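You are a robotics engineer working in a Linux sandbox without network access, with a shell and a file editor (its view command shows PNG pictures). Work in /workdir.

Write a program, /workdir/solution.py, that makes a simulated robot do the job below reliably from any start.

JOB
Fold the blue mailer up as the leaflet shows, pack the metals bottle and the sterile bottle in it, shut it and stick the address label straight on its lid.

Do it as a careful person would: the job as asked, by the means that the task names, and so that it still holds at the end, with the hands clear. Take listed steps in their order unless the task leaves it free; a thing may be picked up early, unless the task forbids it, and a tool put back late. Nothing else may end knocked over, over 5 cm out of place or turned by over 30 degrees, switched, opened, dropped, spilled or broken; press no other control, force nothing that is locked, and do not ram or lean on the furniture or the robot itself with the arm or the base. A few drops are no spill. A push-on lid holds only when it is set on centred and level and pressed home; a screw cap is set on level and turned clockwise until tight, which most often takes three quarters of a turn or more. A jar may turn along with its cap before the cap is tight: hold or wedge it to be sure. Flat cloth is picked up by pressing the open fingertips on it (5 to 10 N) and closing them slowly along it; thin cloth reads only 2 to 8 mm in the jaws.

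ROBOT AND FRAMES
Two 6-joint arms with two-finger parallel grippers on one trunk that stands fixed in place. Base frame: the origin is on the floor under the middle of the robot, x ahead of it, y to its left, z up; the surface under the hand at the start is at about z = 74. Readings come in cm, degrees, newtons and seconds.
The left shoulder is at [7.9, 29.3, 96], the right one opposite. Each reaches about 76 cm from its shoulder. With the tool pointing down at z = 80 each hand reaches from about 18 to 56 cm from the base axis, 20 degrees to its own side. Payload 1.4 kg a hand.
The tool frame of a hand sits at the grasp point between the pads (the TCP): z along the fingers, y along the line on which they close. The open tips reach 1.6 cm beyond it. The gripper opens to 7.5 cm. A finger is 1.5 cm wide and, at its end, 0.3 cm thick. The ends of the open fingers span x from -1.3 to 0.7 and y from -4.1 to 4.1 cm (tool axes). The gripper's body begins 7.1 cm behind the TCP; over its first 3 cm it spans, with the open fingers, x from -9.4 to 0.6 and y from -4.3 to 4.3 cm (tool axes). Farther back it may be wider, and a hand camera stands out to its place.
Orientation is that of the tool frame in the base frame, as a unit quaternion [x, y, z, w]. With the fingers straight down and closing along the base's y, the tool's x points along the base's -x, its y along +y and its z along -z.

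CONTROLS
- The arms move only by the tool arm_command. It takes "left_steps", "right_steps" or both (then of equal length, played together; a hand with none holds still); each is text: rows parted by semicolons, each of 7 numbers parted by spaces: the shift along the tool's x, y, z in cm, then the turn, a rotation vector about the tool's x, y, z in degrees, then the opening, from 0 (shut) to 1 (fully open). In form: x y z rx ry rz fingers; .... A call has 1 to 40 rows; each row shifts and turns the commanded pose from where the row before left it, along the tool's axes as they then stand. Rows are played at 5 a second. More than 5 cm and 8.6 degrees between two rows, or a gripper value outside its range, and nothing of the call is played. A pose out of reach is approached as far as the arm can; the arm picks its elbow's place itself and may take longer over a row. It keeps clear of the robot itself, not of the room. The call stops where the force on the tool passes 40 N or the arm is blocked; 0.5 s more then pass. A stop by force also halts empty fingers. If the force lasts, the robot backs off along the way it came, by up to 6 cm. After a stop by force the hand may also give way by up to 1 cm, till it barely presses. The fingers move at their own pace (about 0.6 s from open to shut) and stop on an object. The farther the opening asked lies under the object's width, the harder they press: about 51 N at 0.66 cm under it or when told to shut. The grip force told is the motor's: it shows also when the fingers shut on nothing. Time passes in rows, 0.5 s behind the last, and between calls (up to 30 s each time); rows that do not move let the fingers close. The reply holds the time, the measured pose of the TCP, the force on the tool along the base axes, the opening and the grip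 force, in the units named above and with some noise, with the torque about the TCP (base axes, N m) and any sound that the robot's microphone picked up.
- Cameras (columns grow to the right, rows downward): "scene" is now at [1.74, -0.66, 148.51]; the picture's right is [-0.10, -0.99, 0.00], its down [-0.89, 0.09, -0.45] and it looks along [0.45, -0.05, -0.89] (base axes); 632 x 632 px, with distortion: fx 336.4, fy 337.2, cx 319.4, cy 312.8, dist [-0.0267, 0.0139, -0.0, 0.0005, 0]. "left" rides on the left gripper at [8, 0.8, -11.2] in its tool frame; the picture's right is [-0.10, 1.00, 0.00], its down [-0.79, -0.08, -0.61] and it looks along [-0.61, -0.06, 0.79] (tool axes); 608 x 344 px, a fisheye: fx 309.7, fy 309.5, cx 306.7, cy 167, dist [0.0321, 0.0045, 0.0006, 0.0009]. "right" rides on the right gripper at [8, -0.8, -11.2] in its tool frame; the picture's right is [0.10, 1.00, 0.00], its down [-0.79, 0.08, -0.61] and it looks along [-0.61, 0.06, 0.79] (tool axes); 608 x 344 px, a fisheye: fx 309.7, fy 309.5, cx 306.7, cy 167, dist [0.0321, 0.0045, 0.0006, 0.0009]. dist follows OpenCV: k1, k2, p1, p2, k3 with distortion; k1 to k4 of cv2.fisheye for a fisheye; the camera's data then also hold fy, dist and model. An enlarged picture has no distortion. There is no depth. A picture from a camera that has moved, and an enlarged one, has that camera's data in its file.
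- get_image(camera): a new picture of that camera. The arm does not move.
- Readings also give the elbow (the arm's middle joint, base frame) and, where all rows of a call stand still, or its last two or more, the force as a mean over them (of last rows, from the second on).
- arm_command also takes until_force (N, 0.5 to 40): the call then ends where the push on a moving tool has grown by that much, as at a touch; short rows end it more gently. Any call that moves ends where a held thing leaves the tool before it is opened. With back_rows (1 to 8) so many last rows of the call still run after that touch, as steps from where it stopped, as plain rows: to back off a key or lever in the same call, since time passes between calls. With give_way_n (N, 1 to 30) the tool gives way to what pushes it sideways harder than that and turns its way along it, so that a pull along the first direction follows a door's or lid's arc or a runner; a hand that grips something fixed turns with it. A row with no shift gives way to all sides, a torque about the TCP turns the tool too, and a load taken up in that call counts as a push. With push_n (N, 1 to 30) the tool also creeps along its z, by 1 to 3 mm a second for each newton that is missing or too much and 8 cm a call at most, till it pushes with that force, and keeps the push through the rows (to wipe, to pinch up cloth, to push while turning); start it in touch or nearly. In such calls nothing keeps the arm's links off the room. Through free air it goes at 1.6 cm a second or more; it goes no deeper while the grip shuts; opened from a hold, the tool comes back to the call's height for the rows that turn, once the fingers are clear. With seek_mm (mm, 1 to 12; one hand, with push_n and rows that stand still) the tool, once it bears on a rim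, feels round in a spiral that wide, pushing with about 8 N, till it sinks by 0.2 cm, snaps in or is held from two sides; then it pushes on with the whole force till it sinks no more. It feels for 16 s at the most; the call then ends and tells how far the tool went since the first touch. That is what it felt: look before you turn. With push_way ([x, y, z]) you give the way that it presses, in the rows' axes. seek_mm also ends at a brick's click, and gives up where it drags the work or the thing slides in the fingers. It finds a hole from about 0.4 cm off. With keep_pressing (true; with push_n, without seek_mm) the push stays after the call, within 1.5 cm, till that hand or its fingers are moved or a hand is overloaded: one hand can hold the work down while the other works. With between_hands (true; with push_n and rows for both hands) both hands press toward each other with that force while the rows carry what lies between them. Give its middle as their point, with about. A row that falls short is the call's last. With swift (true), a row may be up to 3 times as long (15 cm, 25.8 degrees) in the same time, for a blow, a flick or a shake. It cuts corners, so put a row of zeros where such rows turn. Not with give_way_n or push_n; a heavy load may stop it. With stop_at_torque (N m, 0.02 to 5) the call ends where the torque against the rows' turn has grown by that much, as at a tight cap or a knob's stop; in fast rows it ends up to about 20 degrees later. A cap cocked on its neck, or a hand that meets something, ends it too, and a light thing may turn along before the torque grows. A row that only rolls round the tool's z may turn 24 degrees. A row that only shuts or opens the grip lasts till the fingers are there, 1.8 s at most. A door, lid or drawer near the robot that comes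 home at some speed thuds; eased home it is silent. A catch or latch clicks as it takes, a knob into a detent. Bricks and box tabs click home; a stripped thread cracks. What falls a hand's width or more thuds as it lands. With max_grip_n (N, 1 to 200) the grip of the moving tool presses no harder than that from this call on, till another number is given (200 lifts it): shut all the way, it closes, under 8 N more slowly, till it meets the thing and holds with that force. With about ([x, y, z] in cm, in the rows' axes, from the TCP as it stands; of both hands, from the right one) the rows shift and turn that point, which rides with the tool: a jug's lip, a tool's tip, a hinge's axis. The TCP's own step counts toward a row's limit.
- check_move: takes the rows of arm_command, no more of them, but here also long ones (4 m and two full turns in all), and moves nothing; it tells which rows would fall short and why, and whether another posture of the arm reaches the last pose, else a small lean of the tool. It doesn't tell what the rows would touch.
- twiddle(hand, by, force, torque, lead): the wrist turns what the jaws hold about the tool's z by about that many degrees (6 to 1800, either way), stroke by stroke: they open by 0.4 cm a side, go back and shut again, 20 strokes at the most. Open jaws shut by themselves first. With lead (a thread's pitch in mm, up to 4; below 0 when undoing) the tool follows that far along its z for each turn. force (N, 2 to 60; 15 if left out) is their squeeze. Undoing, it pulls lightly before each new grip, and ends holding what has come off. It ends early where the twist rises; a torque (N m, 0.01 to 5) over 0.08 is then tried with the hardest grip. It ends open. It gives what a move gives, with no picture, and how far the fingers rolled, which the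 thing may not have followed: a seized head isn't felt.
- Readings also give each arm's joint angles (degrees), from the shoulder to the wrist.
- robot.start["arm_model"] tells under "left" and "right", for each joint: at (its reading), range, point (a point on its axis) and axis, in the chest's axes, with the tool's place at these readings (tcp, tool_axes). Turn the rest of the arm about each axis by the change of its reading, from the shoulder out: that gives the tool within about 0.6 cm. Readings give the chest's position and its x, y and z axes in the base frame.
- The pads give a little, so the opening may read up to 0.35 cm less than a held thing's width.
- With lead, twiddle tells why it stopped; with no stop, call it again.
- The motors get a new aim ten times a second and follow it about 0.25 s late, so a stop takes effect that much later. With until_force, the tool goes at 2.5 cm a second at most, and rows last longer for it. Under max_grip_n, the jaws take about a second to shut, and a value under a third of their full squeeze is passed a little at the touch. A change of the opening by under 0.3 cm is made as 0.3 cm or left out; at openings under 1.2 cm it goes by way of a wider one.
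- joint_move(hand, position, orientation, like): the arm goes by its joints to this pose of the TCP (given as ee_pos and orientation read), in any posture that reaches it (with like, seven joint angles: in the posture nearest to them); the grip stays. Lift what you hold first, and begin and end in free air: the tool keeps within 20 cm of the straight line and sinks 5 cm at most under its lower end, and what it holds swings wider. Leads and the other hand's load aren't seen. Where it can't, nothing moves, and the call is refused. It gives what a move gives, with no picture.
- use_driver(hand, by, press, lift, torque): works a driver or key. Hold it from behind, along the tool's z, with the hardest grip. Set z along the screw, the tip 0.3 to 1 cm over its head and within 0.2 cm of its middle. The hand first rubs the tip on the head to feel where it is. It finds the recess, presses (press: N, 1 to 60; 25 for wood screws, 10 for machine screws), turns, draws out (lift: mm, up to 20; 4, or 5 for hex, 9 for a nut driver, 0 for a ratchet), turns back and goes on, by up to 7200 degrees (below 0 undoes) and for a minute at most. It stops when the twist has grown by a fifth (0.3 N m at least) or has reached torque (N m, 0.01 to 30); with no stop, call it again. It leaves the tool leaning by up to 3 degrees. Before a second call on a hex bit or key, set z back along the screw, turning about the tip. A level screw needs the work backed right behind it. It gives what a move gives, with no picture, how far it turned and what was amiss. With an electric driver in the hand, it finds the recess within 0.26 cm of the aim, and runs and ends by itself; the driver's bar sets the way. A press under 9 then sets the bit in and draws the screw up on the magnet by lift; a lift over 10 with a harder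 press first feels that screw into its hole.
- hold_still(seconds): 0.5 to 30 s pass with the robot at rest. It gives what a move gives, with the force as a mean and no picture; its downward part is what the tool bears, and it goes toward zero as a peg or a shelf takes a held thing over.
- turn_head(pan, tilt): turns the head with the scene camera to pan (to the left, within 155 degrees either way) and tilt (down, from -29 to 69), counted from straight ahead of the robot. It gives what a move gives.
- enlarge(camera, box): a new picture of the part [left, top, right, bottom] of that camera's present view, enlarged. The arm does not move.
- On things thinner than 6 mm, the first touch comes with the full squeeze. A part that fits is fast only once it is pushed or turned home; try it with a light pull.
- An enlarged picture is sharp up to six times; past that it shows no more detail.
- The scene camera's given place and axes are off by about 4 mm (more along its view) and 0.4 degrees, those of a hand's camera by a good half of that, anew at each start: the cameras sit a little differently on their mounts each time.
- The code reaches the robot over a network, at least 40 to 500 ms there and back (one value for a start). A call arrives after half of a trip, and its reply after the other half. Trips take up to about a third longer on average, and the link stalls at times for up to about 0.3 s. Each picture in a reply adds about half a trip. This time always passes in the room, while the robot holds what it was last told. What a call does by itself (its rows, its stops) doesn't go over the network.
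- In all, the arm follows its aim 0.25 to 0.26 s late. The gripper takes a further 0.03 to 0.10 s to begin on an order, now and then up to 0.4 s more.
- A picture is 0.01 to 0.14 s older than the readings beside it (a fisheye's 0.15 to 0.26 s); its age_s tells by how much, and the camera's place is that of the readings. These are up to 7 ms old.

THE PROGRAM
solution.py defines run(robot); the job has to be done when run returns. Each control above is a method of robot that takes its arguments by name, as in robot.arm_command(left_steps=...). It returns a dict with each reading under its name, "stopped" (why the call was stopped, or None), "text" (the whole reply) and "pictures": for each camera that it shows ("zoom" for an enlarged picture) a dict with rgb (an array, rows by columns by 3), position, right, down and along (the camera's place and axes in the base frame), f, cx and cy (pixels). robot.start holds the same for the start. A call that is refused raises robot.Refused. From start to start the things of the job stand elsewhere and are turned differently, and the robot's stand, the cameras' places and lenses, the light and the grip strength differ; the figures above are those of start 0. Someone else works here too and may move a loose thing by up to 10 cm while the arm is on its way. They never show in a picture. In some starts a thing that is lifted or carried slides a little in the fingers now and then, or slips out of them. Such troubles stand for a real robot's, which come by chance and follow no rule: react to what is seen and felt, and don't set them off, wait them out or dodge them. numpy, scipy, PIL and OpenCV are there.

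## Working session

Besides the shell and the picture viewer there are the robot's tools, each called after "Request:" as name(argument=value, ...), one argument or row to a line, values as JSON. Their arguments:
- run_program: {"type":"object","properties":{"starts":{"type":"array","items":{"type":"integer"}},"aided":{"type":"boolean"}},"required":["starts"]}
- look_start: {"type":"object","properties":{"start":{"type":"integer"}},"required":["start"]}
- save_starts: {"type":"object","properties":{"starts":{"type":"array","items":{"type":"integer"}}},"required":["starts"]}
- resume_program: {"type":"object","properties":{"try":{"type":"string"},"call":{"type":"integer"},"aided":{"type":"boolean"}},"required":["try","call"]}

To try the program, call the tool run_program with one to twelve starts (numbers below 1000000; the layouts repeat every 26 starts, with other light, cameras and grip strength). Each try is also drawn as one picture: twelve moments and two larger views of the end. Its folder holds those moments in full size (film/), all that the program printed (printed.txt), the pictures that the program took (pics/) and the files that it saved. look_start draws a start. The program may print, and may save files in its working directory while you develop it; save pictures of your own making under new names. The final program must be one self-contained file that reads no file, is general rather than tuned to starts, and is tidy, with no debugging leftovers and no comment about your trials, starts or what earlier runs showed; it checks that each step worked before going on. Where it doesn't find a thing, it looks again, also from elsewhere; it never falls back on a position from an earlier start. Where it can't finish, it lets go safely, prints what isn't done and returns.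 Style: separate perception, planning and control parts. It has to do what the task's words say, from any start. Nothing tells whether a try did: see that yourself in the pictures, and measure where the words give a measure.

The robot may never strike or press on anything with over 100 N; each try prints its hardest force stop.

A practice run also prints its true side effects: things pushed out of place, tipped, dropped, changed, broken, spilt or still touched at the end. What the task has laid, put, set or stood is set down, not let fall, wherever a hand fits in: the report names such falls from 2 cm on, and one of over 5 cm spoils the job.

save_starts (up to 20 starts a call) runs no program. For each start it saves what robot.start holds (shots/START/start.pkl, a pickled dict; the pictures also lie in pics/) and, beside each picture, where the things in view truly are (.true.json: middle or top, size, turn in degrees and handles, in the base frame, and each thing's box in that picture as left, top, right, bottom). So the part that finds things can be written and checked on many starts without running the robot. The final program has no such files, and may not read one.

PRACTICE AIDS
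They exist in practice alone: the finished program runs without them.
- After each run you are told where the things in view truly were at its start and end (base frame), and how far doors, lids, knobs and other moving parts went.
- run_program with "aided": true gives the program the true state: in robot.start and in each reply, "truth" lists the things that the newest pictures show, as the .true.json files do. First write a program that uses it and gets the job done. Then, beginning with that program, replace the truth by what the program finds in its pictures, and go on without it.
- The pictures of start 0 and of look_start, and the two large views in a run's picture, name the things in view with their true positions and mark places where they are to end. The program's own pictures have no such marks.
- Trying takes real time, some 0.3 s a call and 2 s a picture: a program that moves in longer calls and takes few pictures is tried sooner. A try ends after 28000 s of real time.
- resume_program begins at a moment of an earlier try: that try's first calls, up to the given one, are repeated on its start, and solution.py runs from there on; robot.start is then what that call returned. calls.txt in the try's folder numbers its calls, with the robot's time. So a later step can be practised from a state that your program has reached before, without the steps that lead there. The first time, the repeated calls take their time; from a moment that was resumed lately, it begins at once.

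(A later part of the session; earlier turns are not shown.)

```bash
cd /workdir && sed -n 40,160p runs/141_start220/log.txt | cut -c1-260
```

```text
   22  R[10.3 -1.5 11. ]0.0/40 <25 F[ 1.  1. -1.] | [ 1.1 -0.4] 7
       aim [-25.2  -6.4  17. ] push [0. 0. 0.] q [ -5.   1. 117.  54.  69. -35.] lag [ 0.1  0.3 -0.2  0.2 -0.2  0.1] trim [0. 0. 0. 0. 0. 0.] off 0.8 2 11
   23  | [ 1.1 -0.4] 7
       aim [25.6  4.4 17. ] push [0. 0. 0.] q [  4.   1. 118.  51.  71. -26.] lag [ 0.1 -0.4  0.1  0.1 -0.2  0.2] trim [0. 0. 0. 0. 0. 0.] off 0.3 1 8
 look#24 (33.5 0.8 -95)d[ 0.1 -0.2]+0 ov0.98 
   done #24 t0 cpu4
== 2 checking the arms against the blank
   25  | [-0.2 -0.1] 0
       aim [-38.4 -11.7  24. ] push [0. 0. 0.] q [-23.  -3. 105.  79.  90. -23.] lag [ 0.   0.1 -0.2  0.1  0.3 -0.3] trim [0. 0. 0. 0. 0. 0.] off 0.5 1 12
   26  | [-0.2 -0.1] 0
       aim [41.4 -5.1 24. ] push [0. 0. 0.] q [-23.  -3. 105.  79.  90. -23.] lag [-0.2  0.1 -0.1  0.4  0.2 -0.3] trim [0. 0. 0. 0. 0. 0.] off 0.5 2 9
 look#27 (33.5 0.8 -95)d[ 0.1 -0.2]+0 ov0.98 
   29  L[-12.1  -0.7   8.1]7.5/0 <42 F[-0.  1. -0.] | [-0.1  0.3] 0
       aim [-12.   -0.6   8. ] push [0. 0. 0.] q [ 18.   3. 152. -14.  60. -18.] lag [-0.1  0.6 -0.  -0.6 -0.2  0.3] trim [0. 0. 0. 0. 0. 0.] off 0.6 3 12
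   32  L[-4.8 -1.1  6.9]7.5/0 <28 F[-2. -2.  1.] | [-0.1  0.3] 0
       aim [-4.9 -1.   7. ] push [0. 0. 0.] q [ 46.   9. 142.  -7.  86. -47.] lag [-0.3 -0.4  0.2  0.   0.  -0.2] trim [0. 0. 0. 0. 0. 0.] off 0.2 2 11
   35  L[-3.   4.7  8.7]7.5/0 <11 F[-1. -1. -1.] | [-0.1  0.3] 0
       aim [-3.4  4.1  8. ] push [0. 0. 0.] q [ 41.  35.  90.  47.  82. -49.] lag [0.2 1.1 0.1 0.7 0.3 0.3] trim [0. 0. 0. 0. 0. 0.] off 0.8 1 7
   38  L[-8.8  8.7  8.9]7.5/0 <0 F[-3. -8. -1.] | [-0.1  0.3] 0
       aim [-8.8  8.7  9. ] push [0. 0. 0.] q [28. 54. 57. 73. 88. 12.] lag [ 0.  -0.  -0.1  0.2 -0.1  0.2] trim [0. 0. 0. 0. 0. 0.] off 0.6 2 17
   41  L[5.6 5.7 7.7]7.5/0 <9 F[ 3.  5. -1.] | [-0.1  0.3] 0
       aim [5.5 5.9 8. ] push [0. 0. 0.] q [ 49.  34.  97.  22. 103.  43.] lag [-0.2 -0.4 -0.1  0.2  0.4  0.3] trim [0. 0. 0. 0. 0. 0.] off 1.4 3 10
   44  L[-4.6  4.8  6.2]7.5/0 <-3 F[ 1.  1. -0.] | [-0.1  0.3] 0
       aim [-4.4  5.1  7. ] push [0. 0. 0.] q [ 42.  25. 115.  17. 110.  48.] lag [ 0.  -1.  -0.6  0.7  0.1 -0.2] trim [0. 0. 0. 0. 0. 0.] off 0.5 1 5
   47  L[-10.5   4.6   6.8]7.5/0 <62 F[-0. -0.  2.] | [-0.1  0.3] 0
       aim [-10.4   4.6   7. ] push [0. 0. 0.] q [  5.  34. 127.  -8.  30.   9.] lag [ 0.1 -0.1  0.1 -0.4 -0.5  0.1] trim [0. 0. 0. 0. 0. 0.] off 0.5 2 14
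   50  L[-10.9   9.5  11. ]7.5/0 <51 F[-0. -0. -2.] | [-0.1  0.3] 0
       aim [-10.8   9.5  11. ] push [0. 0. 0.] q [  7.  24. 133. -21.  49.  52.] lag [ 0.   0.  -0.2  0.3  0.2 -0.1] trim [0. 0. 0. 0. 0. 0.] off 1.2 1 8
 calibrate#28-53 left 0.51 [-0.8 -0.2  1.5 -0.6 -1.6 -2.4] [ 0.1 -0.3 -0.1]
   54  | [-0.1  0.3] 0
       aim [-38.3 -11.3  24. ] push [0. 0. 0.] q [-23.  -3. 104.  80.  91. -21.] lag [ 0.1  0.4 -0.5  0.5  0.4 -0.4] trim [0. 0. 0. 0. 0. 0.] off 0.7 2 13
 look#55 (33.1 0.9 -95)d[-0.3 -0.1]+0 ov0.98 
   56  R[11.9  1.6  8.4]7.5/0 <46 F[1. 2. 0.] | [-0.1  0.3] 0
       aim [11.9  1.4  8. ] push [0. 0. 0.] q [ 22.   3. 151. -16.  63. -14.] lag [ 0.1  0.9  0.2 -0.4  0.1  0.2] trim [0. 0. 0. 0. 0. 0.] off 0.6 2 13
   59  R[ 5.1 -0.4  6.9]7.5/0 <32 F[ 3. -1.  1.] | [-0.1  0.3] 0
       aim [ 5.  -0.2  7. ] push [0. 0. 0.] q [ 48.  11. 140.  -7.  87. -46.] lag [-0.1  0.1 -0.2 -0.1  0.3  0.2] trim [0. 0. 0. 0. 0. 0.] off 0.3 2 11
   62  R[2.3 5.2 8.7]7.5/0 <11 F[ 2. -2. -1.] | [-0.1  0.3] 0
       aim [2.6 4.7 8. ] push [0. 0. 0.] q [ 42.  37.  86.  48.  83. -47.] lag [ 0.2  1.3 -0.2  1.  -0.   0.2] trim [0. 0. 0. 0. 0. 0.] off 0.8 1 7
   65  R[ 7.2 10.1  8.9]7.5/0 <-1 F[ 4. -7. -0.] | [-0.1  0.3] 0
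       aim [ 7.2 10.   9. ] push [0. 0. 0.] q [29. 57. 51. 76. 88. 15.] lag [ 0.1 -0.5  0.6 -0.3 -0.1  0. ] trim [0. 0. 0. 0. 0. 0.] off 0.8 2 17
   68  R[-6.5  4.8  7.7]7.5/0 <14 F[-5.  5. -1.] | [-0.1  0.3] 0
       aim [-6.4  4.9  8. ] push [0. 0. 0.] q [ 51.  37.  92.  24. 104.  44.] lag [-0.1 -0.3 -0.   0.3  0.4  0.4] trim [0. 0. 0. 0. 0. 0.] off 1.4 3 9
   71  R[3.9 5.6 6.4]7.5/0 <2 F[-1. -0.  1.] | [-0.1  0.3] 0
       aim [3.5 5.7 7. ] push [0. 0. 0.] q [ 43.  27. 111.  20. 110.  50.] lag [ 0.4 -0.8 -0.2 -0.1  0.2  0.3] trim [0. 0. 0. 0. 0. 0.] off 0.6 2 5
   74  R[9.5 6.4 6.9]7.5/0 <63 F[-0.  0.  2.] | [-0.1  0.3] 0
       aim [9.5 6.2 7. ] push [0. 0. 0.] q [  8.  34. 128. -15.  32.  15.] lag [ 0.1 -0.1 -0.1  0.5 -0.6 -0.3] trim [0. 0. 0. 0. 0. 0.] off 0.7 2 14
   77  R[ 6.7 15.7  9. ]7.5/0 <55 F[ 0. -2. -1.] | [-0.1  0.3] 0
       aim [ 6.8 15.   8. ] push [0. 0. 0.] q [10. 57. 70. 45. 35. 17.] lag [-0.   1.4  0.5  0.6 -0.2 -0. ] trim [0. 0. 0. 0. 0. 0.] off 0.7 1 7
   80  R[ 9.1 11.   7.6]7.5/0 <53 F[0. 1. 1.] | [-0.1  0.3] 0
       aim [ 9.1 11.2  8. ] push [0. 0. 0.] q [ 10.  31. 133. -29.  52.  54.] lag [-0.1 -0.6  0.1 -0.8  0.   0.3] trim [0. 0. 0. 0. 0. 0.] off 0.4 1 8
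 calibrate#55-83 right 0.46 [ 0.  -0.8  1.4  0.4  0.3  0.4] [ 0.3 -0.1 -0.4]
   84  | [-0.1  0.3] 0
       aim [41.4 -4.7 24. ] push [0. 0. 0.] q [-23.  -3. 103.  80.  90. -23.] lag [-0.2  0.1 -0.1  0.3  0.1 -0.4] trim [0. 0. 0. 0. 0. 0.] off 0.7 1 14
 look#85 (33.1 0.9 -95)d[-0.3 -0.1]+0 ov0.98 
   done #85 t0 cpu12
== 3 raising the front and back walls
   86  L[-2.7 -7.4  8.1]6.9/0 <10 F[-3. -3.  0.] | [-0.1  0.3] 0
       aim [-2.8 -7.4  8.2] push [0. 0. 0.] q [ 55.  19. 115.  38.  86. -38.] lag [-0.2 -0.  -0.2  0.6  0.2 -0.2] trim [0. 0. 0. 0. 0. 0.] off 0.9 2 26
   88  L[-2.6 -7.3  1.1]6.9/0 <7 F[-2. -3.  2.] | [-0.1  0.3] 0
       aim [-2.8 -7.4  1.2] push [0. 0. 0.] q [ 54.  31. 115.  29.  85. -39.] lag [ 0.1 -0.2  0.3  0.3  0.2  0.3] trim [0. 0. 0. 0. 0. 0.] off 0.6 1 7
   89  L[-2.5 -7.4  0.6]6.9/0 <8 F[-0. -0. 13.] | [-0.1  0.3] 0
       aim [-2.8 -7.4  0.2] push [ 0.  0. -8.] q [ 55.  32. 116.  27.  85. -38.] lag [-0.3  0.6  0.3 -0.3  0.1 -0.4] trim [0. 0. 0. 0. 0. 0.] off 2.8 4 6
   90  L[-2.5 -6.7  0.7]5.5/0 <9 F[ 1. -4. 30.] | [-0.1  0.3] 0
       aim [-2.8 -7.1  0.2] push [  0.   0. -26.] q [ 53.  33. 117.  27.  83. -40.] lag [ 1.1 -0.4  2.3 -2.7  2.   1.5] trim [0. 0. 0. 0. 0. 0.] off 6.5 11 7
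   91  L[-2.4 -6.1  1.8]4.4/0 <12 F[-0. -0. 25.] | [-0.1  0.3] 0
       aim [-2.8 -6.7  1.6] push [  0.   0. -26.] q [ 45.  46.  94.  53.  68. -49.] lag [ 0.1  0.4  0.6  0.3 -0.1 -0.2] trim [0. 0. 0. 0. 0. 0.] off 5.5 3 13
   92  L[-2.5 -6.4  1.1]4.5/0 <11 F[ 1.  3. 11.] | [-0.1  0.3] 0
       aim [-2.8 -6.9  0.9] push [  0.   0. -13.] q [ 49.  36. 109.  36.  76. -43.] lag [ 0.1  0.2  0.5  0.4 -0.1  0. ] trim [0. 0. 0. 0. 0. 0.] off 2.5 3 7
   93  L[-2.8 -7.1  1. ]5.9/0 <10 F[-0. -1.  0.] | [-0.1  0.3] 0
       aim [-2.8 -6.9  0.9] push [0. 0. 0.] q [ 49.  36. 109.  37.  76. -42.] lag [-0.2  0.2  0.1 -0.6  0.2 -0.6] trim [0. 0. 0. 0. 0. 0.] off 1.5 2 4
   94  L[-2.9 -7.   8.7]5.9/0 <10 F[ 0. -0. -2.] | [-0.1  0.3] 0
       aim [-2.8 -7.1  8.8] push [0. 0. 0.] q [ 50.  25. 104.  51.  78. -42.] lag [-0.1 -0.1 -0.   0.1 -0.3 -0.2] trim [0. 0. 0. 0. 0. 0.] off 1.5 2 7
 prise#85-94 left 25
   95  | [-0.1  0.3] 0
       aim [-25.9  -2.2  17. ] push [0. 0. 0.] q [ -2.   0. 116.  55.  71. -30.] lag [ 0.1  0.4  0.1 -0.3  0.2  0.1] trim [0. 0. 0. 0. 0. 0.] off 1.0 2 18
   96  | [-0.1  0.3] 0
       aim [25.9  2.1 17. ] push [0. 0. 0.] q [  2.  -0. 116.  53.  70. -29.] lag [-0.4  0.1 -0.1  0.2 -0.   0.1] trim [0. 0. 0. 0. 0. 0.] off 0.7 2 8
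 look#97 (33.1 0.9 -95)d[-0.3 -0.1]+0 ov0.98 front=0?
   98  L[-2.7 -7.3  8.2]7.1/0 <10 F[-3. -2.  0.] | [-0.1  0.3] 0
       aim [-2.8 -7.4  8.2] push [0. 0. 0.] q [ 55.  19. 115.  38.  86. -38.] lag [-0.1 -0.1  0.1  0.3 -0.   0.1] trim [0. 0. 0. 0. 0. 0.] off 0.8 2 18
   100  L[-2.7 -7.5  1.2]7.1/0 <7 F[-2. -2.  0.] | [-0.1  0.3] 0
       aim [-2.8 -7.4  1.2] push [0. 0. 0.] q [ 55.  31. 116.  29.  86. -38.] lag [-0.1 -0.1 -0.   0.3  0.1 -0.3] trim [0. 0. 0. 0. 0. 0.] off 0.7 1 7
   101  L[-2.6 -7.3  0.6]7.1/0 <7 F[ 1. -1. 15.] | [-0.1  0.3] 0
       aim [-2.8 -7.4  0.2] push [ 0.  0. -8.] q [ 54.  32. 116.  27.  85. -38.] lag [ 0.1  0.6  0.3 -0.5  0.2 -0. ] trim [0. 0. 0. 0. 0. 0.] off 2.7 4 6
   102  L[-2.5 -6.6  0.7]5.6/0 <10 F[ 1. -3. 29.] | [-0.1  0.3] 0
       aim [-2.8 -7.1  0.2] push [  0.   0. -26.] q [ 53.  33. 117.  27.  83. -40.] lag [ 1.4 -0.2  2.2 -2.5  2.2  1.7] trim [0. 0. 0. 0. 0. 0.] off 6.6 11 7
   103  L[-2.6 -5.9  2.3]4.5/0 <13 F[-1. -0. 27.] | [-0.1  0.3] 0
       aim [-2.8 -6.3  2.1] push [  0.   0. -26.] q [ 41.  57.  78.  70.  63. -55.] lag [ 0.1  0.3  0.6  0.2 -0.  -0.1] trim [0. 0. 0. 0. 0. 0.] off 7.6 10 17
   104  L[-2.6 -6.3  1.3]4.6/0 <11 F[ 2.  2. 13.] | [-0.1  0.3] 0
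       aim [-2.8 -6.8  1.1] push [  0.   0. -13.] q [ 47.  40. 103.  43.  73. -45.] lag [ 0.1  0.   0.7  0.3 -0.3 -0. ] trim [0. 0. 0. 0. 0. 0.] off 2.2 1 8
   105  L[-2.8 -7.1  1.3]6.0/0 <11 F[-1.  0. -0.] | [-0.1  0.3] 0
       aim [-2.8 -6.8  1.1] push [0. 0. 0.] q [ 47.  39. 103.  44.  72. -45.] lag [-0.1  0.2  0.1 -0.6  0.6 -0.6] trim [0. 0. 0. 0. 0. 0.] off 1.5 2 4
   106  L[-2.9 -7.2  8.6]6.0/0 <10 F[ 1.  3. -1.] | [-0.1  0.3] 0
       aim [-2.8 -7.1  8.8] push [0. 0. 0.] q [ 50.  25. 104.  51.  77. -42.] lag [ 0.1 -0.2 -0.2  0.   0.2 -0.1] trim [0. 0. 0. 0. 0. 0.] off 0.9 1 7
 prise#97-106 left 37
   107  | [-0.1  0.3] 0
       aim [-25.9  -2.3  17. ] push [0. 0. 0.] q [ -2.   0. 116.  55.  71. -31.] lag [ 0.3  0.2 -0.  -0.2  0.2  0.3] trim [0. 0. 0. 0. 0. 0.] off 1.1 2 18
 look#108 (33.1 0.9 -95)d[-0.3 -0.1]+0 ov0.98 front=0?
   109  L[-2.7 -7.4  8.1]6.9/0 <10 F[-3. -2.  0.] | [-0.1  0.3] 0
       aim [-2.8 -7.4  8.2] push [0. 0. 0.] q [ 55.  19. 115.  38.  86. -38.] lag [-0.1 -0.1 -0.1  0.4 -0.   0.1] trim [0. 0. 0. 0. 0. 0.] off 0.9 1 18
   111  L[-2.7 -7.4  1.2]6.9/0 <7 F[-3. -3.  2.] | [-0.1  0.3] 0
       aim [-2.8 -7.4  1.2] push [0. 0. 0.] q [ 54.  31. 116.  29.  85. -38.] lag [ 0.1 -0.1  0.1  0.2  0.3 -0.2] trim [0. 0. 0. 0. 0. 0.] off 0.6 1 7
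   112  L[-2.6 -7.3  0.6]6.9/0 <7 F[-1. -1. 14.] | [-0.1  0.3] 0
       aim [-2.8 -7.4  0.2] push [ 0.  0. -8.] q [ 55.  33. 116.  28.  85. -39.] lag [-0.1  0.5  0.4 -0.6  0.2  0.3] trim [0. 0. 0. 0. 0. 0.] off 2.8 4 6
   113  L[-2.6 -6.6  0.7]5.4/0 <10 F[ 1. -3. 29.] | [-0.1  0.2] 0
       aim [-2.8 -7.1  0.2] push [  0.   0. -26.] q [ 52.  33. 117.  27.  82. -41.] lag [ 1.7 -0.3  2.2 -2.6  2.6  2.1] trim [0. 0. 0. 0. 0. 0.] off 6.5 11 7
   114  L[-2.6 -5.8  2.2]4.3/0 <13 F[-1. -0. 26.] | [-0.1  0.2] 0
       aim [-2.8 -6.3  2.1] push [  0.   0. -26.] q [ 41.  57.  77.  70.  63. -55.] lag [ 0.3  0.1  0.8  0.1  0.1 -0. ] trim [0. 0. 0. 0. 0. 0.] off 7.5 10 17
   115  L[-2.6 -6.2  1.3]4.4/0 <11 F[ 2.  4. 14.] | [-0.1  0.2] 0
       aim [-2.8 -6.8  1.1] push [  0.   0. -13.] q [ 47.  40. 103.  42.  73. -45.] lag [ 0.3  0.1  0.4  0.6 -0.   0.1] trim [0. 0. 0. 0. 0. 0.] off 2.2 2 8
   116  L[-2.9 -7.   1.3]5.9/0 <11 F[-1. -1. -1.] | [-0.1  0.2] 0
       aim [-2.8 -6.8  1.1] push [0. 0. 0.] q [ 48.  39. 103.  44.  73. -45.] lag [-0.1  0.3 -0.2 -0.4  0.2 -0.3] trim [0. 0. 0. 0. 0. 0.] off 1.5 2 4
   117  L[-2.9 -7.   8.7]5.9/0 <10 F[ 3.  2. -0.] | [-0.1  0.2] 0
       aim [-2.8 -7.1  8.8] push [0. 0. 0.] q [ 50.  25. 104.  51.  77. -42.] lag [ 0.1 -0.2 -0.1  0.1 -0.1  0. ] trim [0. 0. 0. 0. 0. 0.] off 0.9 1 7
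 prise#108-117 left 37
   118  | [-0.1  0.2] 0
       aim [-25.9  -2.3  17. ] push [0. 0. 0.] q [ -2.   0. 116.  55.  70. -31.] lag [ 0.3  0.1 -0.1 -0.   0.5  0.1] trim [0. 0. 0. 0. 0. 0.] off 1.2 2 18
 look#119 (33.0 0.9 -95)d[-0.3 -0.1]+0 ov0.98 front=0?
   120  L[-2.7 -7.3  8.2]7.1/0 <10 F[-2. -3.  0.] | [-0.1  0.3] 0
       aim [-2.8 -7.4  8.2] push [0. 0. 0.] q [ 55.  19. 115.  38.  86. -38.] lag [ 0.1 -0.2  0.4 -0.   0.2  0.1] trim [0. 0. 0. 0. 0. 0.] off 0.7 2 18
   122  L[-2.6 -7.4  1.2]7.1/0 <6 F[-3. -2.  2.] | [-0.1  0.3] 0
```

```bash
cd /workdir && cat p/48_hands.py
```

```text
class Hands:
    """The moves that the job is made of. Each begins and ends in free air, unless it takes hold of something."""

    def __init__(self, body, scene):
        self.body, self.scene, self.arms = body, scene, body.arms

    # ---- Free air ----

    def travel(self, hand, aim, carrying=None, grip=Body.FULL_GRIP):
        """A move round whatever is in the way; carrying names a bottle that is in the hand."""
        arm, other = self.arms[hand], self.arms[OTHER[hand]]
        balls = np.vstack([card_balls(self.scene.mailer, 0.6), self.scene.bench.balls(carrying)])
        aim = within_reach(arm.chain, aim.with_gap(arm.aim.gap) if aim.gap is None else aim)
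        surroundings = Surroundings(arm.chain, hand, other.chain, other.aim, balls)
        clear, speed, turn = (4.5, 2, 5) if carrying else (2.5, 3.5, 7.5)
        for _ in range(3):
            route = surroundings.route(arm.aim.but(), aim, clear)
            self.body.move({hand: route}, speed, turn, grip=grip, free=not carrying, holding=bool(carrying))
            if np.linalg.norm(arm.aim.tip - aim.tip) < 3:
                return
        raise Trouble(f'the {hand} arm does not get through')

    def go(self, aims):
        for hand, aim in aims.items():
            if np.linalg.norm(self.arms[hand].aim.tip - aim.tip) > 3:
                self.travel(hand, aim)

    def rest(self, hands=HANDS):
        self.go({hand: rest_aim(hand, self.scene.mailer) for hand in hands})

    def park(self, out=0.0):
        self.go({hand: park_aim(hand, out) for hand in HANDS})

    def withdraw(self):
        """Stops pushing, lets go and backs off along the fingers, after a move that went wrong."""
        low = {hand: arm.actual.but(gap=arm.aim.gap) for hand, arm in self.arms.items() if arm.aim.tip[2] < TABLE + 16}
        with contextlib.suppress(Trouble):
            self.body.move(low, rows=4)
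        for hand in low:
            with contextlib.suppress(Trouble):
                loose = self.arms[hand].actual.but(gap=min(JAW, self.arms[hand].gap + 1.5))
                self.body.move({hand: loose}, rows=5)
                self.body.move({hand: loose.but(3 * Z - 4 * loose.axes[:, 2])}, speed=1)

    def let_go(self, hand, gap):
        """Eases the grip and the push together and then opens the jaws; gives the aim at which the hand is left."""
        arm = self.arms[hand]
        held, loose = arm.aim, arm.actual.but(gap=gap)
        easing = [held.toward(loose, part).with_gap(arm.gap - 0.33) for part in (0.25, 0.5, 0.7, 0.85)]
        self.body.move({hand: easing + [loose] * 4}, rows=1)
        return arm.aim

    def calibrate(self, hand):
        """Learns an arm's errors from its camera's pictures of the flat blank; gives their misfit in pixels."""
        arm, blank, sightings = self.arms[hand], self.scene.mailer, []
        for aim in sighting_aims(arm.chain, hand, blank, self.scene.bench.balls()):
            self.travel(hand, aim)
            sighting = Sighting(self.body.hand_view(hand), arm)
            if sighting.match(blank, arm.errors):
                sightings.append(sighting)
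        self.scene.check_unmoved()
        if len(sightings) < 5:
            raise Trouble('too few pictures show the blank')
        errors, misfits = fit_arm(blank, sightings)
        arm.believe(errors)
        return np.mean(misfits)

    # ---- Pressing and sliding ----

    def press(self, aims, force):
        """Stands fingertips, which are just over their aims, on the card and keeps them pressing."""
        self.body.move({hand: [aim, aim.but(push=-0.7 * force * Z)] for hand, aim in aims.items()}, speed=0.5)
        for _ in range(2):
            self.body.move({hand: self.arms[hand].actual.but(gap=aim.gap, push=-force * Z) for hand, aim in aims.items()}, rows=2)

    def pin(self, aims, force, approach=PIN_APPROACH):
        """Holds the mailer down at each hand's aim; approach gives the shifts that lead there."""
        ways = {hand: shifted(self.scene.mailer, hand, aim, approach) for hand, aim in aims.items()}
        for hand, way in ways.items():
            self.travel(hand, way[0])
        self.scene.check_unmoved()
        self.body.move({hand: way[1:] for hand, way in ways.items()}, free=True)
        self.press(aims, force)
        self.scene.mailer = self.scene.mailer.resting_on('base')

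    def unpin(self, hands, approach=PIN_APPROACH):
        here = {hand: self.arms[hand].actual.but(gap=self.arms[hand].aim.gap) for hand in hands}
        self.body.move({hand: shifted(self.scene.mailer, hand, here[hand], [(0, 0, 0), *approach[::-1]]) for hand in hands})

    def set_level(self):
        """Presses the base down again when the blank has tipped onto its back wall."""
        mailer = self.scene.mailer
        hand = 'left' if mailer.origin[1] > 0 else 'right'
        self.pin({hand: base_pin(mailer, hand, 0, 2)}, 6, TIPPED_APPROACH)
        self.unpin([hand])

    def slide(self, stroke, path, force):
        """Drags the mailer along a path, as far as the stroke goes, with fingertips that press on it."""
        self.pin({hand: aims[0] for hand, aims in stroke.items()}, force)
        lifts = {hand: (self.arms[hand].aim.tip - aims[0].tip) * Z for hand, aims in stroke.items()}
        self.body.move({hand: dragging([aim.but(lifts[hand]) for aim in aims], force) for hand, aims in stroke.items()}, rows=3)
        self.scene.mailer = path[min(map(len, stroke.values())) - 1].resting_on('base')
        self.unpin(stroke)

    def take_front_wall(self, hand):
        aim = on_front_wall(self.scene.mailer, hand, 4.5)
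        self.travel(hand, aim.but(6 * Z))
        self.scene.check_unmoved()
        self.body.move({hand: aim}, free=True)
        self.body.move({hand: aim.with_gap(0)}, rows=5)
        self.scene.mailer = self.scene.mailer.resting_on('base')

    def leave_front_wall(self, hand):
        here = self.arms[hand].actual
        self.body.move({hand: [here.but(gap=0), here.but(gap=4.5)]}, rows=4)
        self.body.move({hand: here.but(7 * Z, gap=4.5)})

    def tow(self, hand, path):
        """Takes the mailer along a path by its front wall."""
        self.take_front_wall(hand)
        aims = [on_front_wall(pose, hand) for pose in path]
        self.body.move({hand: [aim.but(0.4 * Z) for aim in aims] + aims[-1:]}, speed=1, turn=3)
        self.scene.mailer = path[-1].resting_on('base')
        self.leave_front_wall(hand)

    def shift(self, path):
        """Takes the folded box along a path between the two hands."""
        for hand in HANDS:
            self.travel(hand, at_side_wall(path[0], hand, 3).but(5 * Z))
        self.scene.check_unmoved()
        self.body.move({hand: at_side_wall(path[0], hand, 2) for hand in HANDS}, free=True)
        self.body.move({hand: [at_side_wall(path[0], hand)] + [at_side_wall(pose, hand, 0, 4) for pose in path]
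                        for hand in HANDS}, rows=3)
        self.scene.mailer = path[-1]
        self.body.move({hand: [at_side_wall(path[-1], hand, off) for off in (0, 3)] for hand in HANDS}, rows=4)

    def touch_off(self, hand, aim):
        """How much too high the fingertips are read, as felt on the flat card under an aim."""
        low = aim.but(Z * (TABLE + CARD + standoff(aim.axes, Z) - aim.tip[2]))
        self.travel(hand, low.but(6 * Z))
        self.body.move({hand: low.but(1.2 * Z)}, free=True)
        self.body.move({hand: [low, low.but(-0.4 * Z, push=-3 * Z)]}, speed=0.4)
        excess = self.arms[hand].actual.tip[2] - low.tip[2]
        self.body.move({hand: low.but((excess + 1) * Z)}, speed=0.4)
        return excess

    # ---- Folding ----

    def prise(self, plan, top):
        """Lifts the edge of a flat flap by tilting the hand so far."""
        hand, move, press = plan.hand, self.body.move, plan.press
        snug, rest = plan.span - 0.9, 0.45 * top
        self.travel(hand, plan.aim(-1, 0.6, 8))
        self.scene.check_unmoved()
        move({hand: plan.aim(-1, 0.6, 1)}, free=True)
        move({hand: [plan.aim(-1, 0.6), plan.aim(-1, 0.6, 0, 8, None, 0.4)]}, speed=0.3)
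        pinching = ([plan.aim(-1, 0, 0, 8, snug, 0.4)] * 3
                    + [plan.aim(-1, 0, 0, force, snug, 3 / force) for force in np.linspace(8, press, 4)])
        tilting = ([plan.aim(-1, -0.3, 0, press, plan.shut, 3 / press)] * 2
                   + [plan.aim(tilt, -0.3, 0, press, plan.shut, max(0, 0.1 - tilt / 20)) for tilt in range(1, top + 1, 3)])
        easing = ([plan.aim(tilt, -0.3, 0, press, plan.shut, 0) for tilt in np.arange(top - 2, rest, -3)]
                  + [plan.aim(rest, -0.3, 0, press / 2, plan.shut, 0)])
        move({hand: pinching}, rows=1, grip=plan.grip)
        with contextlib.suppress(Stopped):
            move({hand: tilting}, rows=1, grip=plan.grip)
        move({hand: easing}, rows=1, grip=plan.grip)
        wide = min(JAW, self.arms[hand].gap + 1.4)
        move({hand: plan.aim(rest, -0.3, 0, 0, wide)}, rows=4)
        if plan.pins:
            self.pin(plan.pins, 6, OPEN_APPROACH)
        move({hand: [plan.aim(rest, -0.3, 2, 0, wide), plan.aim(10, 0, 8, 0, wide)]})
        self.unpin(plan.pins, OPEN_APPROACH)

    def push_round(self, fold, hand, excess=0.0):
        """Pushes a panel round its crease; the mailer has to be held."""
        mailer = self.scene.mailer
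        before, forth, back, after = fold.in_reach(self.arms[hand].chain, mailer, hand).aims(mailer, hand)
        self.travel(hand, before[0])
        self.body.move({hand: [aim.but(excess * Z) for aim in before[1:]]}, free=True)
        forth = [aim.but(excess * Z, push=aim.push) for aim in forth]
        relaxed = self.body.follow(hand, forth, fold.lead, fold.braced, speed=fold.speed)
        self.body.move({hand: back + after} | relaxed, speed=1.3)

    def raise_side(self, wall):
        """Rolls a side wall over its ears, and keeps it between the jaws."""
        hand, other, move, mailer = wall.hand, OTHER[wall.hand], self.body.move, wall.mailer
        arm, wedge, roll, holding = self.arms[hand], wall.wedge(), wall.roll(), on_front_wall(mailer, other).but(push=-10 * Z)
        self.take_front_wall(other)
        if mailer.angles[hand + ' outer'] < 30:
            self.travel(hand, wedge[0].but(5 * Z))
            move({hand: wedge[0]}, free=True)
            move({other: on_front_wall(mailer, other, 0, wall.TILT).but(0.3 * Z)}, turn=2)
            move({hand: wedge[1]}, speed=1.2)
            move({other: holding}, turn=2)
            self.body.follow(hand, wedge[2:], lead=2, speed=1)
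        else:
            self.travel(hand, shifted(mailer, hand, roll[0], [(3, 0, 2)])[0])
            move({hand: roll[0], other: holding})
        for aim in roll[1:-1]:
            move({hand: aim}, speed=0.65, grip=25, trimmed=aim is not roll[1])
            arm.take_up_lag(0.6)
        if arm.actual.tip[2] > arm.aim.tip[2] + 1.5:
            raise Trouble('the side wall does not go round')
        self.leave_front_wall(other)
        self.rest([other])
        move({hand: roll[-1]}, speed=0.65, grip=25, trimmed=True)
        move({hand: roll[-1].with_gap(0)}, rows=5, trimmed=True)
        if not 0.3 < arm.gap < 2:
            raise Trouble('the side wall does not fold double')
        if arm.gap > 1:
            move({hand: wall.rocked(10, 30)}, rows=6)

    def lock_side(self, wall, clicked):
        """Leans the jaws in, farther and farther, till the tabs of the wall between them have clicked."""
        hand, move = wall.hand, self.body.move
        for fresh_grips in (2, 1, 0):
            move({hand: wall.rocked(0)}, rows=5)
            for lean in (-12, -17, -22, -27, -32):
                if not clicked():
                    move({hand: wall.rocked(lean, -150)}, rows=6)
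            loose = self.let_go(hand, 3.4)
            if clicked() or not fresh_grips:
                break
            move({hand: [wall.rocked(0).but(gap=gap) for gap in (2.2, 0)]}, rows=6, grip=25)
        move({hand: loose.but(-8 * loose.axes[:, 2])})

    def hold_lid(self, hand):
        """Takes the standing lid between the jaws, reaching over a wing that is still flat."""
        mailer = self.scene.mailer
        self.travel(hand, beside_lid(mailer, hand))
        self.scene.check_unmoved()
        self.body.move({hand: [astride_lid(mailer, hand, out, 3, 6) for out in (0.5, -2.2)]}, free=True)
        self.body.move({hand: astride_lid(mailer, hand, -2.2, 0, 0)}, rows=6)

    def let_go_of_lid(self, hand):
        self.body.move({hand: astride_lid(self.scene.mailer, hand, -2.2, 3, 6)}, rows=5)
        self.body.move({hand: beside_lid(self.scene.mailer, hand)})

    def pinch_wing(self, hand):
        """Takes a wing round its crease and holds it to the lid; the mailer has to be held till then.

        If the jaws shut on the lid alone, the finger went too wide round the wing; if on nothing, it stayed behind the lid.
        """
        arm, mailer = self.arms[hand], self.scene.mailer
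        for _ in range(3):
            aims = wing_wrap(mailer, hand)
            self.travel(hand, shifted(mailer, hand, aims[0], [(3, 0.5, 4)])[0])
            self.body.move({hand: aims[0]}, free=True)
            relaxed = self.body.follow(hand, aims, lead=4, braced=True, speed=1.2)
            self.body.move({hand: astride_lid(mailer, hand, -2.2, 0.2, 0)} | relaxed, rows=7)
            if arm.gap > 1.6 * CARD:
                return
            too_wide = arm.gap > 0.3 * CARD
            if too_wide:
                self.let_go_of_lid(hand)
            else:
                self.body.move({hand: shifted(mailer, hand, arm.aim, [(0, 1.5, 0), (7, 2, 2)])})
            mailer = mailer.moved(*mailer.world((0.7 if too_wide else -0.7) * Y)[:2], mailer.yaw)
        raise Trouble('the wing slips off the finger')

    def let_go_of_wing(self, hand):
        aims = [aim.but(push=aim.push / 2) for aim in wing_wrap(self.scene.mailer, hand, 1.6)[:-7:-1]]
        self.body.move({hand: aims[0]}, rows=6)
        self.body.move({hand: aims + shifted(self.scene.mailer, hand, aims[-1], [(2, 0, 0)])}, speed=0.4)
        self.body.move({hand: shifted(self.scene.mailer, hand, aims[-1], [(6, 0, 4)])}, speed=1.2)

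    def look_from_side(self):
        """Brings the angles of the lid and the tuck flap up to date with a hand's camera."""
        mailer = self.scene.mailer
        hand = max(HANDS, key=lambda each: room(self.arms[each].chain, side_view(mailer, each)))
        self.travel(hand, side_view(mailer, hand))
        self.scene.mailer = fit_lid(self.body.hand_view(hand), mailer)

    def bend_lid(self, hand):
        (far, near), forth, back = Shutting(self.scene.mailer, hand).bending()
        self.travel(hand, far)
        self.scene.check_unmoved()
        self.body.move({hand: near}, free=True)
        self.body.follow(hand, forth, speed=0.8)
        self.body.move({hand: back}, speed=1)

    def shut(self, hand):
        """Shuts the lid; the tuck flap's spring pushes the mailer back against the other hand."""
        other, mailer, move = OTHER[hand], self.scene.mailer, self.body.move
        stop = backstop(mailer, other)
        self.pin({other: stop}, 16, BACKSTOP_APPROACH)
        play = (self.arms[other].actual.tip - stop.tip) @ mailer.axes[:, 1]
        plan = Shutting(mailer.moved(*mailer.world(play * Y)[:2], mailer.yaw), hand)
        far, near = plan.approach()
        self.travel(hand, far)
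        move({hand: near}, free=True)
        for aims in plan.leading():
            self.body.reach(hand, aims, speed=0.8)
        for aim in plan.pressing():
            move({hand: aim}, speed=0.5)
        loose = self.arms[hand].actual.but(gap=JAW)
        move({hand: [loose, loose.but(3 * Z)]}, speed=0.5)
        move({hand: loose.but(14 * Z)})
        self.unpin([other], BACKSTOP_APPROACH)

    # ---- Bottles ----

    BOTTLE_GRIP = 18

    def carry(self, name, plan):
        """Takes a bottle where the hand's camera sees it and sets it down at the plan's goal.

        It is put back if the mailer has been moved meanwhile, or if it lands on something.
        """
        hand, bottles = plan.hand, self.scene.bench.bottles
        move = functools.partial(self.body.move, grip=self.BOTTLE_GRIP, holding=True)
        self.travel(hand, plan.taking(bottles[name])[0])
        seen = fit_bottle(self.body.hand_view(hand), name, bottles[name], 3, 20)
        if not seen:
            raise Trouble(f'the {name} is no longer where it was')
        _, over, down = plan.taking(seen)
        move({hand: [over, down]}, speed=1)
        move({hand: down.with_gap(0)}, rows=7)
        if not BOTTLE - 0.6 < self.arms[hand].gap < BOTTLE + 1:
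            raise Trouble(f'the {name} was not gripped')
        back = [down.but(height * Z, gap=0) for height in LOWERING]
        move({hand: back[0]}, speed=1)
        for way, bottles[name] in ((plan.setting(), plan.goal), (back, seen)):
            self.travel(hand, way[0], name, self.BOTTLE_GRIP)
            if way is not back and self.scene.has_moved():
                continue
            move({hand: way[1:-1]}, speed=1.2)
            move({hand: way[-1].but(push=-2 * Z)}, speed=0.4)
            if way is back or self.arms[hand].actual.tip[2] < way[-1].tip[2] + 1.4:
                break
            move({hand: way[-2::-1]}, speed=1.2)
        loose = self.arms[hand].actual.but(0.1 * Z, gap=BOTTLE + 1.2)
        self.body.move({hand: loose}, rows=4)
        self.body.move({hand: [loose.but(-5 * loose.axes[:, 2]), loose.but(Z - 11 * loose.axes[:, 2])]}, speed=1.2)

    # ---- Label ----

    def take_label(self, grip):
        hand, move, bench = grip.hand, self.body.move, self.scene.bench
        self.travel(hand, grip.taking(bench.feeder)[0].but(4 * Z))
        seen = fit_label(self.body.hand_view(hand), bench.feeder, FEEDER_TOP, turn=10)
        if not seen:
            raise Trouble('the label is no longer where it was')
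        before, under, closing, held = grip.taking(seen)
        move({hand: before}, free=True)
        move({hand: under}, speed=0.6)
        move({hand: [closing, held]}, rows=5)
        move({hand: grip.peeling(seen)}, speed=0.5)

    def line_up_label(self, grip):
        """Holds the label over its place; gives that place as the hand has to aim at it."""
        place = aimed = label_place(self.scene.mailer)
        expected, height, slope = grip.hovering(place)
        for _ in range(2):
            self.body.move({grip.hand: grip.laying(aimed)[0]}, speed=0.6)
            seen = self.scene.label_near(expected, height, slope)
            if seen:
                aside = seen.local(expected.origin)[0]
                aimed = Frame(*aimed.world(aside * X)[:2], aimed.yaw + wrap(expected.yaw - seen.yaw))
        return aimed

    def lay_label(self, grip):
        """Lays the held label on the lid; the other hand holds it there while the fingers come off its glue."""
        hand, other, move, mailer = grip.hand, OTHER[grip.hand], self.body.move, self.scene.mailer
        self.go({hand: grip.laying(label_place(mailer))[0]})
        place = self.line_up_label(grip)
        laying = grip.laying(place)
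        move({hand: laying[:2]}, speed=0.6)
        move({hand: laying[2:]}, speed=0.4)
        self.pin({other: on_label(mailer, other, 1.6)}, 14, LABEL_APPROACH)
        loose, clear, *away = grip.leaving(place)
        move({hand: loose}, rows=6)
        move({hand: clear}, speed=0.3)
        move({hand: away})

    def rub_label(self, hand):
        """Presses the label on, place by place, with a hand that already stands on it."""
        for v in (3.2, 0, -1.6, -3.2):
            here, aim = self.arms[hand].aim, on_label(self.scene.mailer, hand, v)
            self.body.move({hand: [here.but(), here.but(1.8 * Z), aim.but(1.8 * Z), aim] + [aim.but(push=-8 * Z)] * 2}, speed=0.6)
        self.unpin([hand], LABEL_APPROACH)
```

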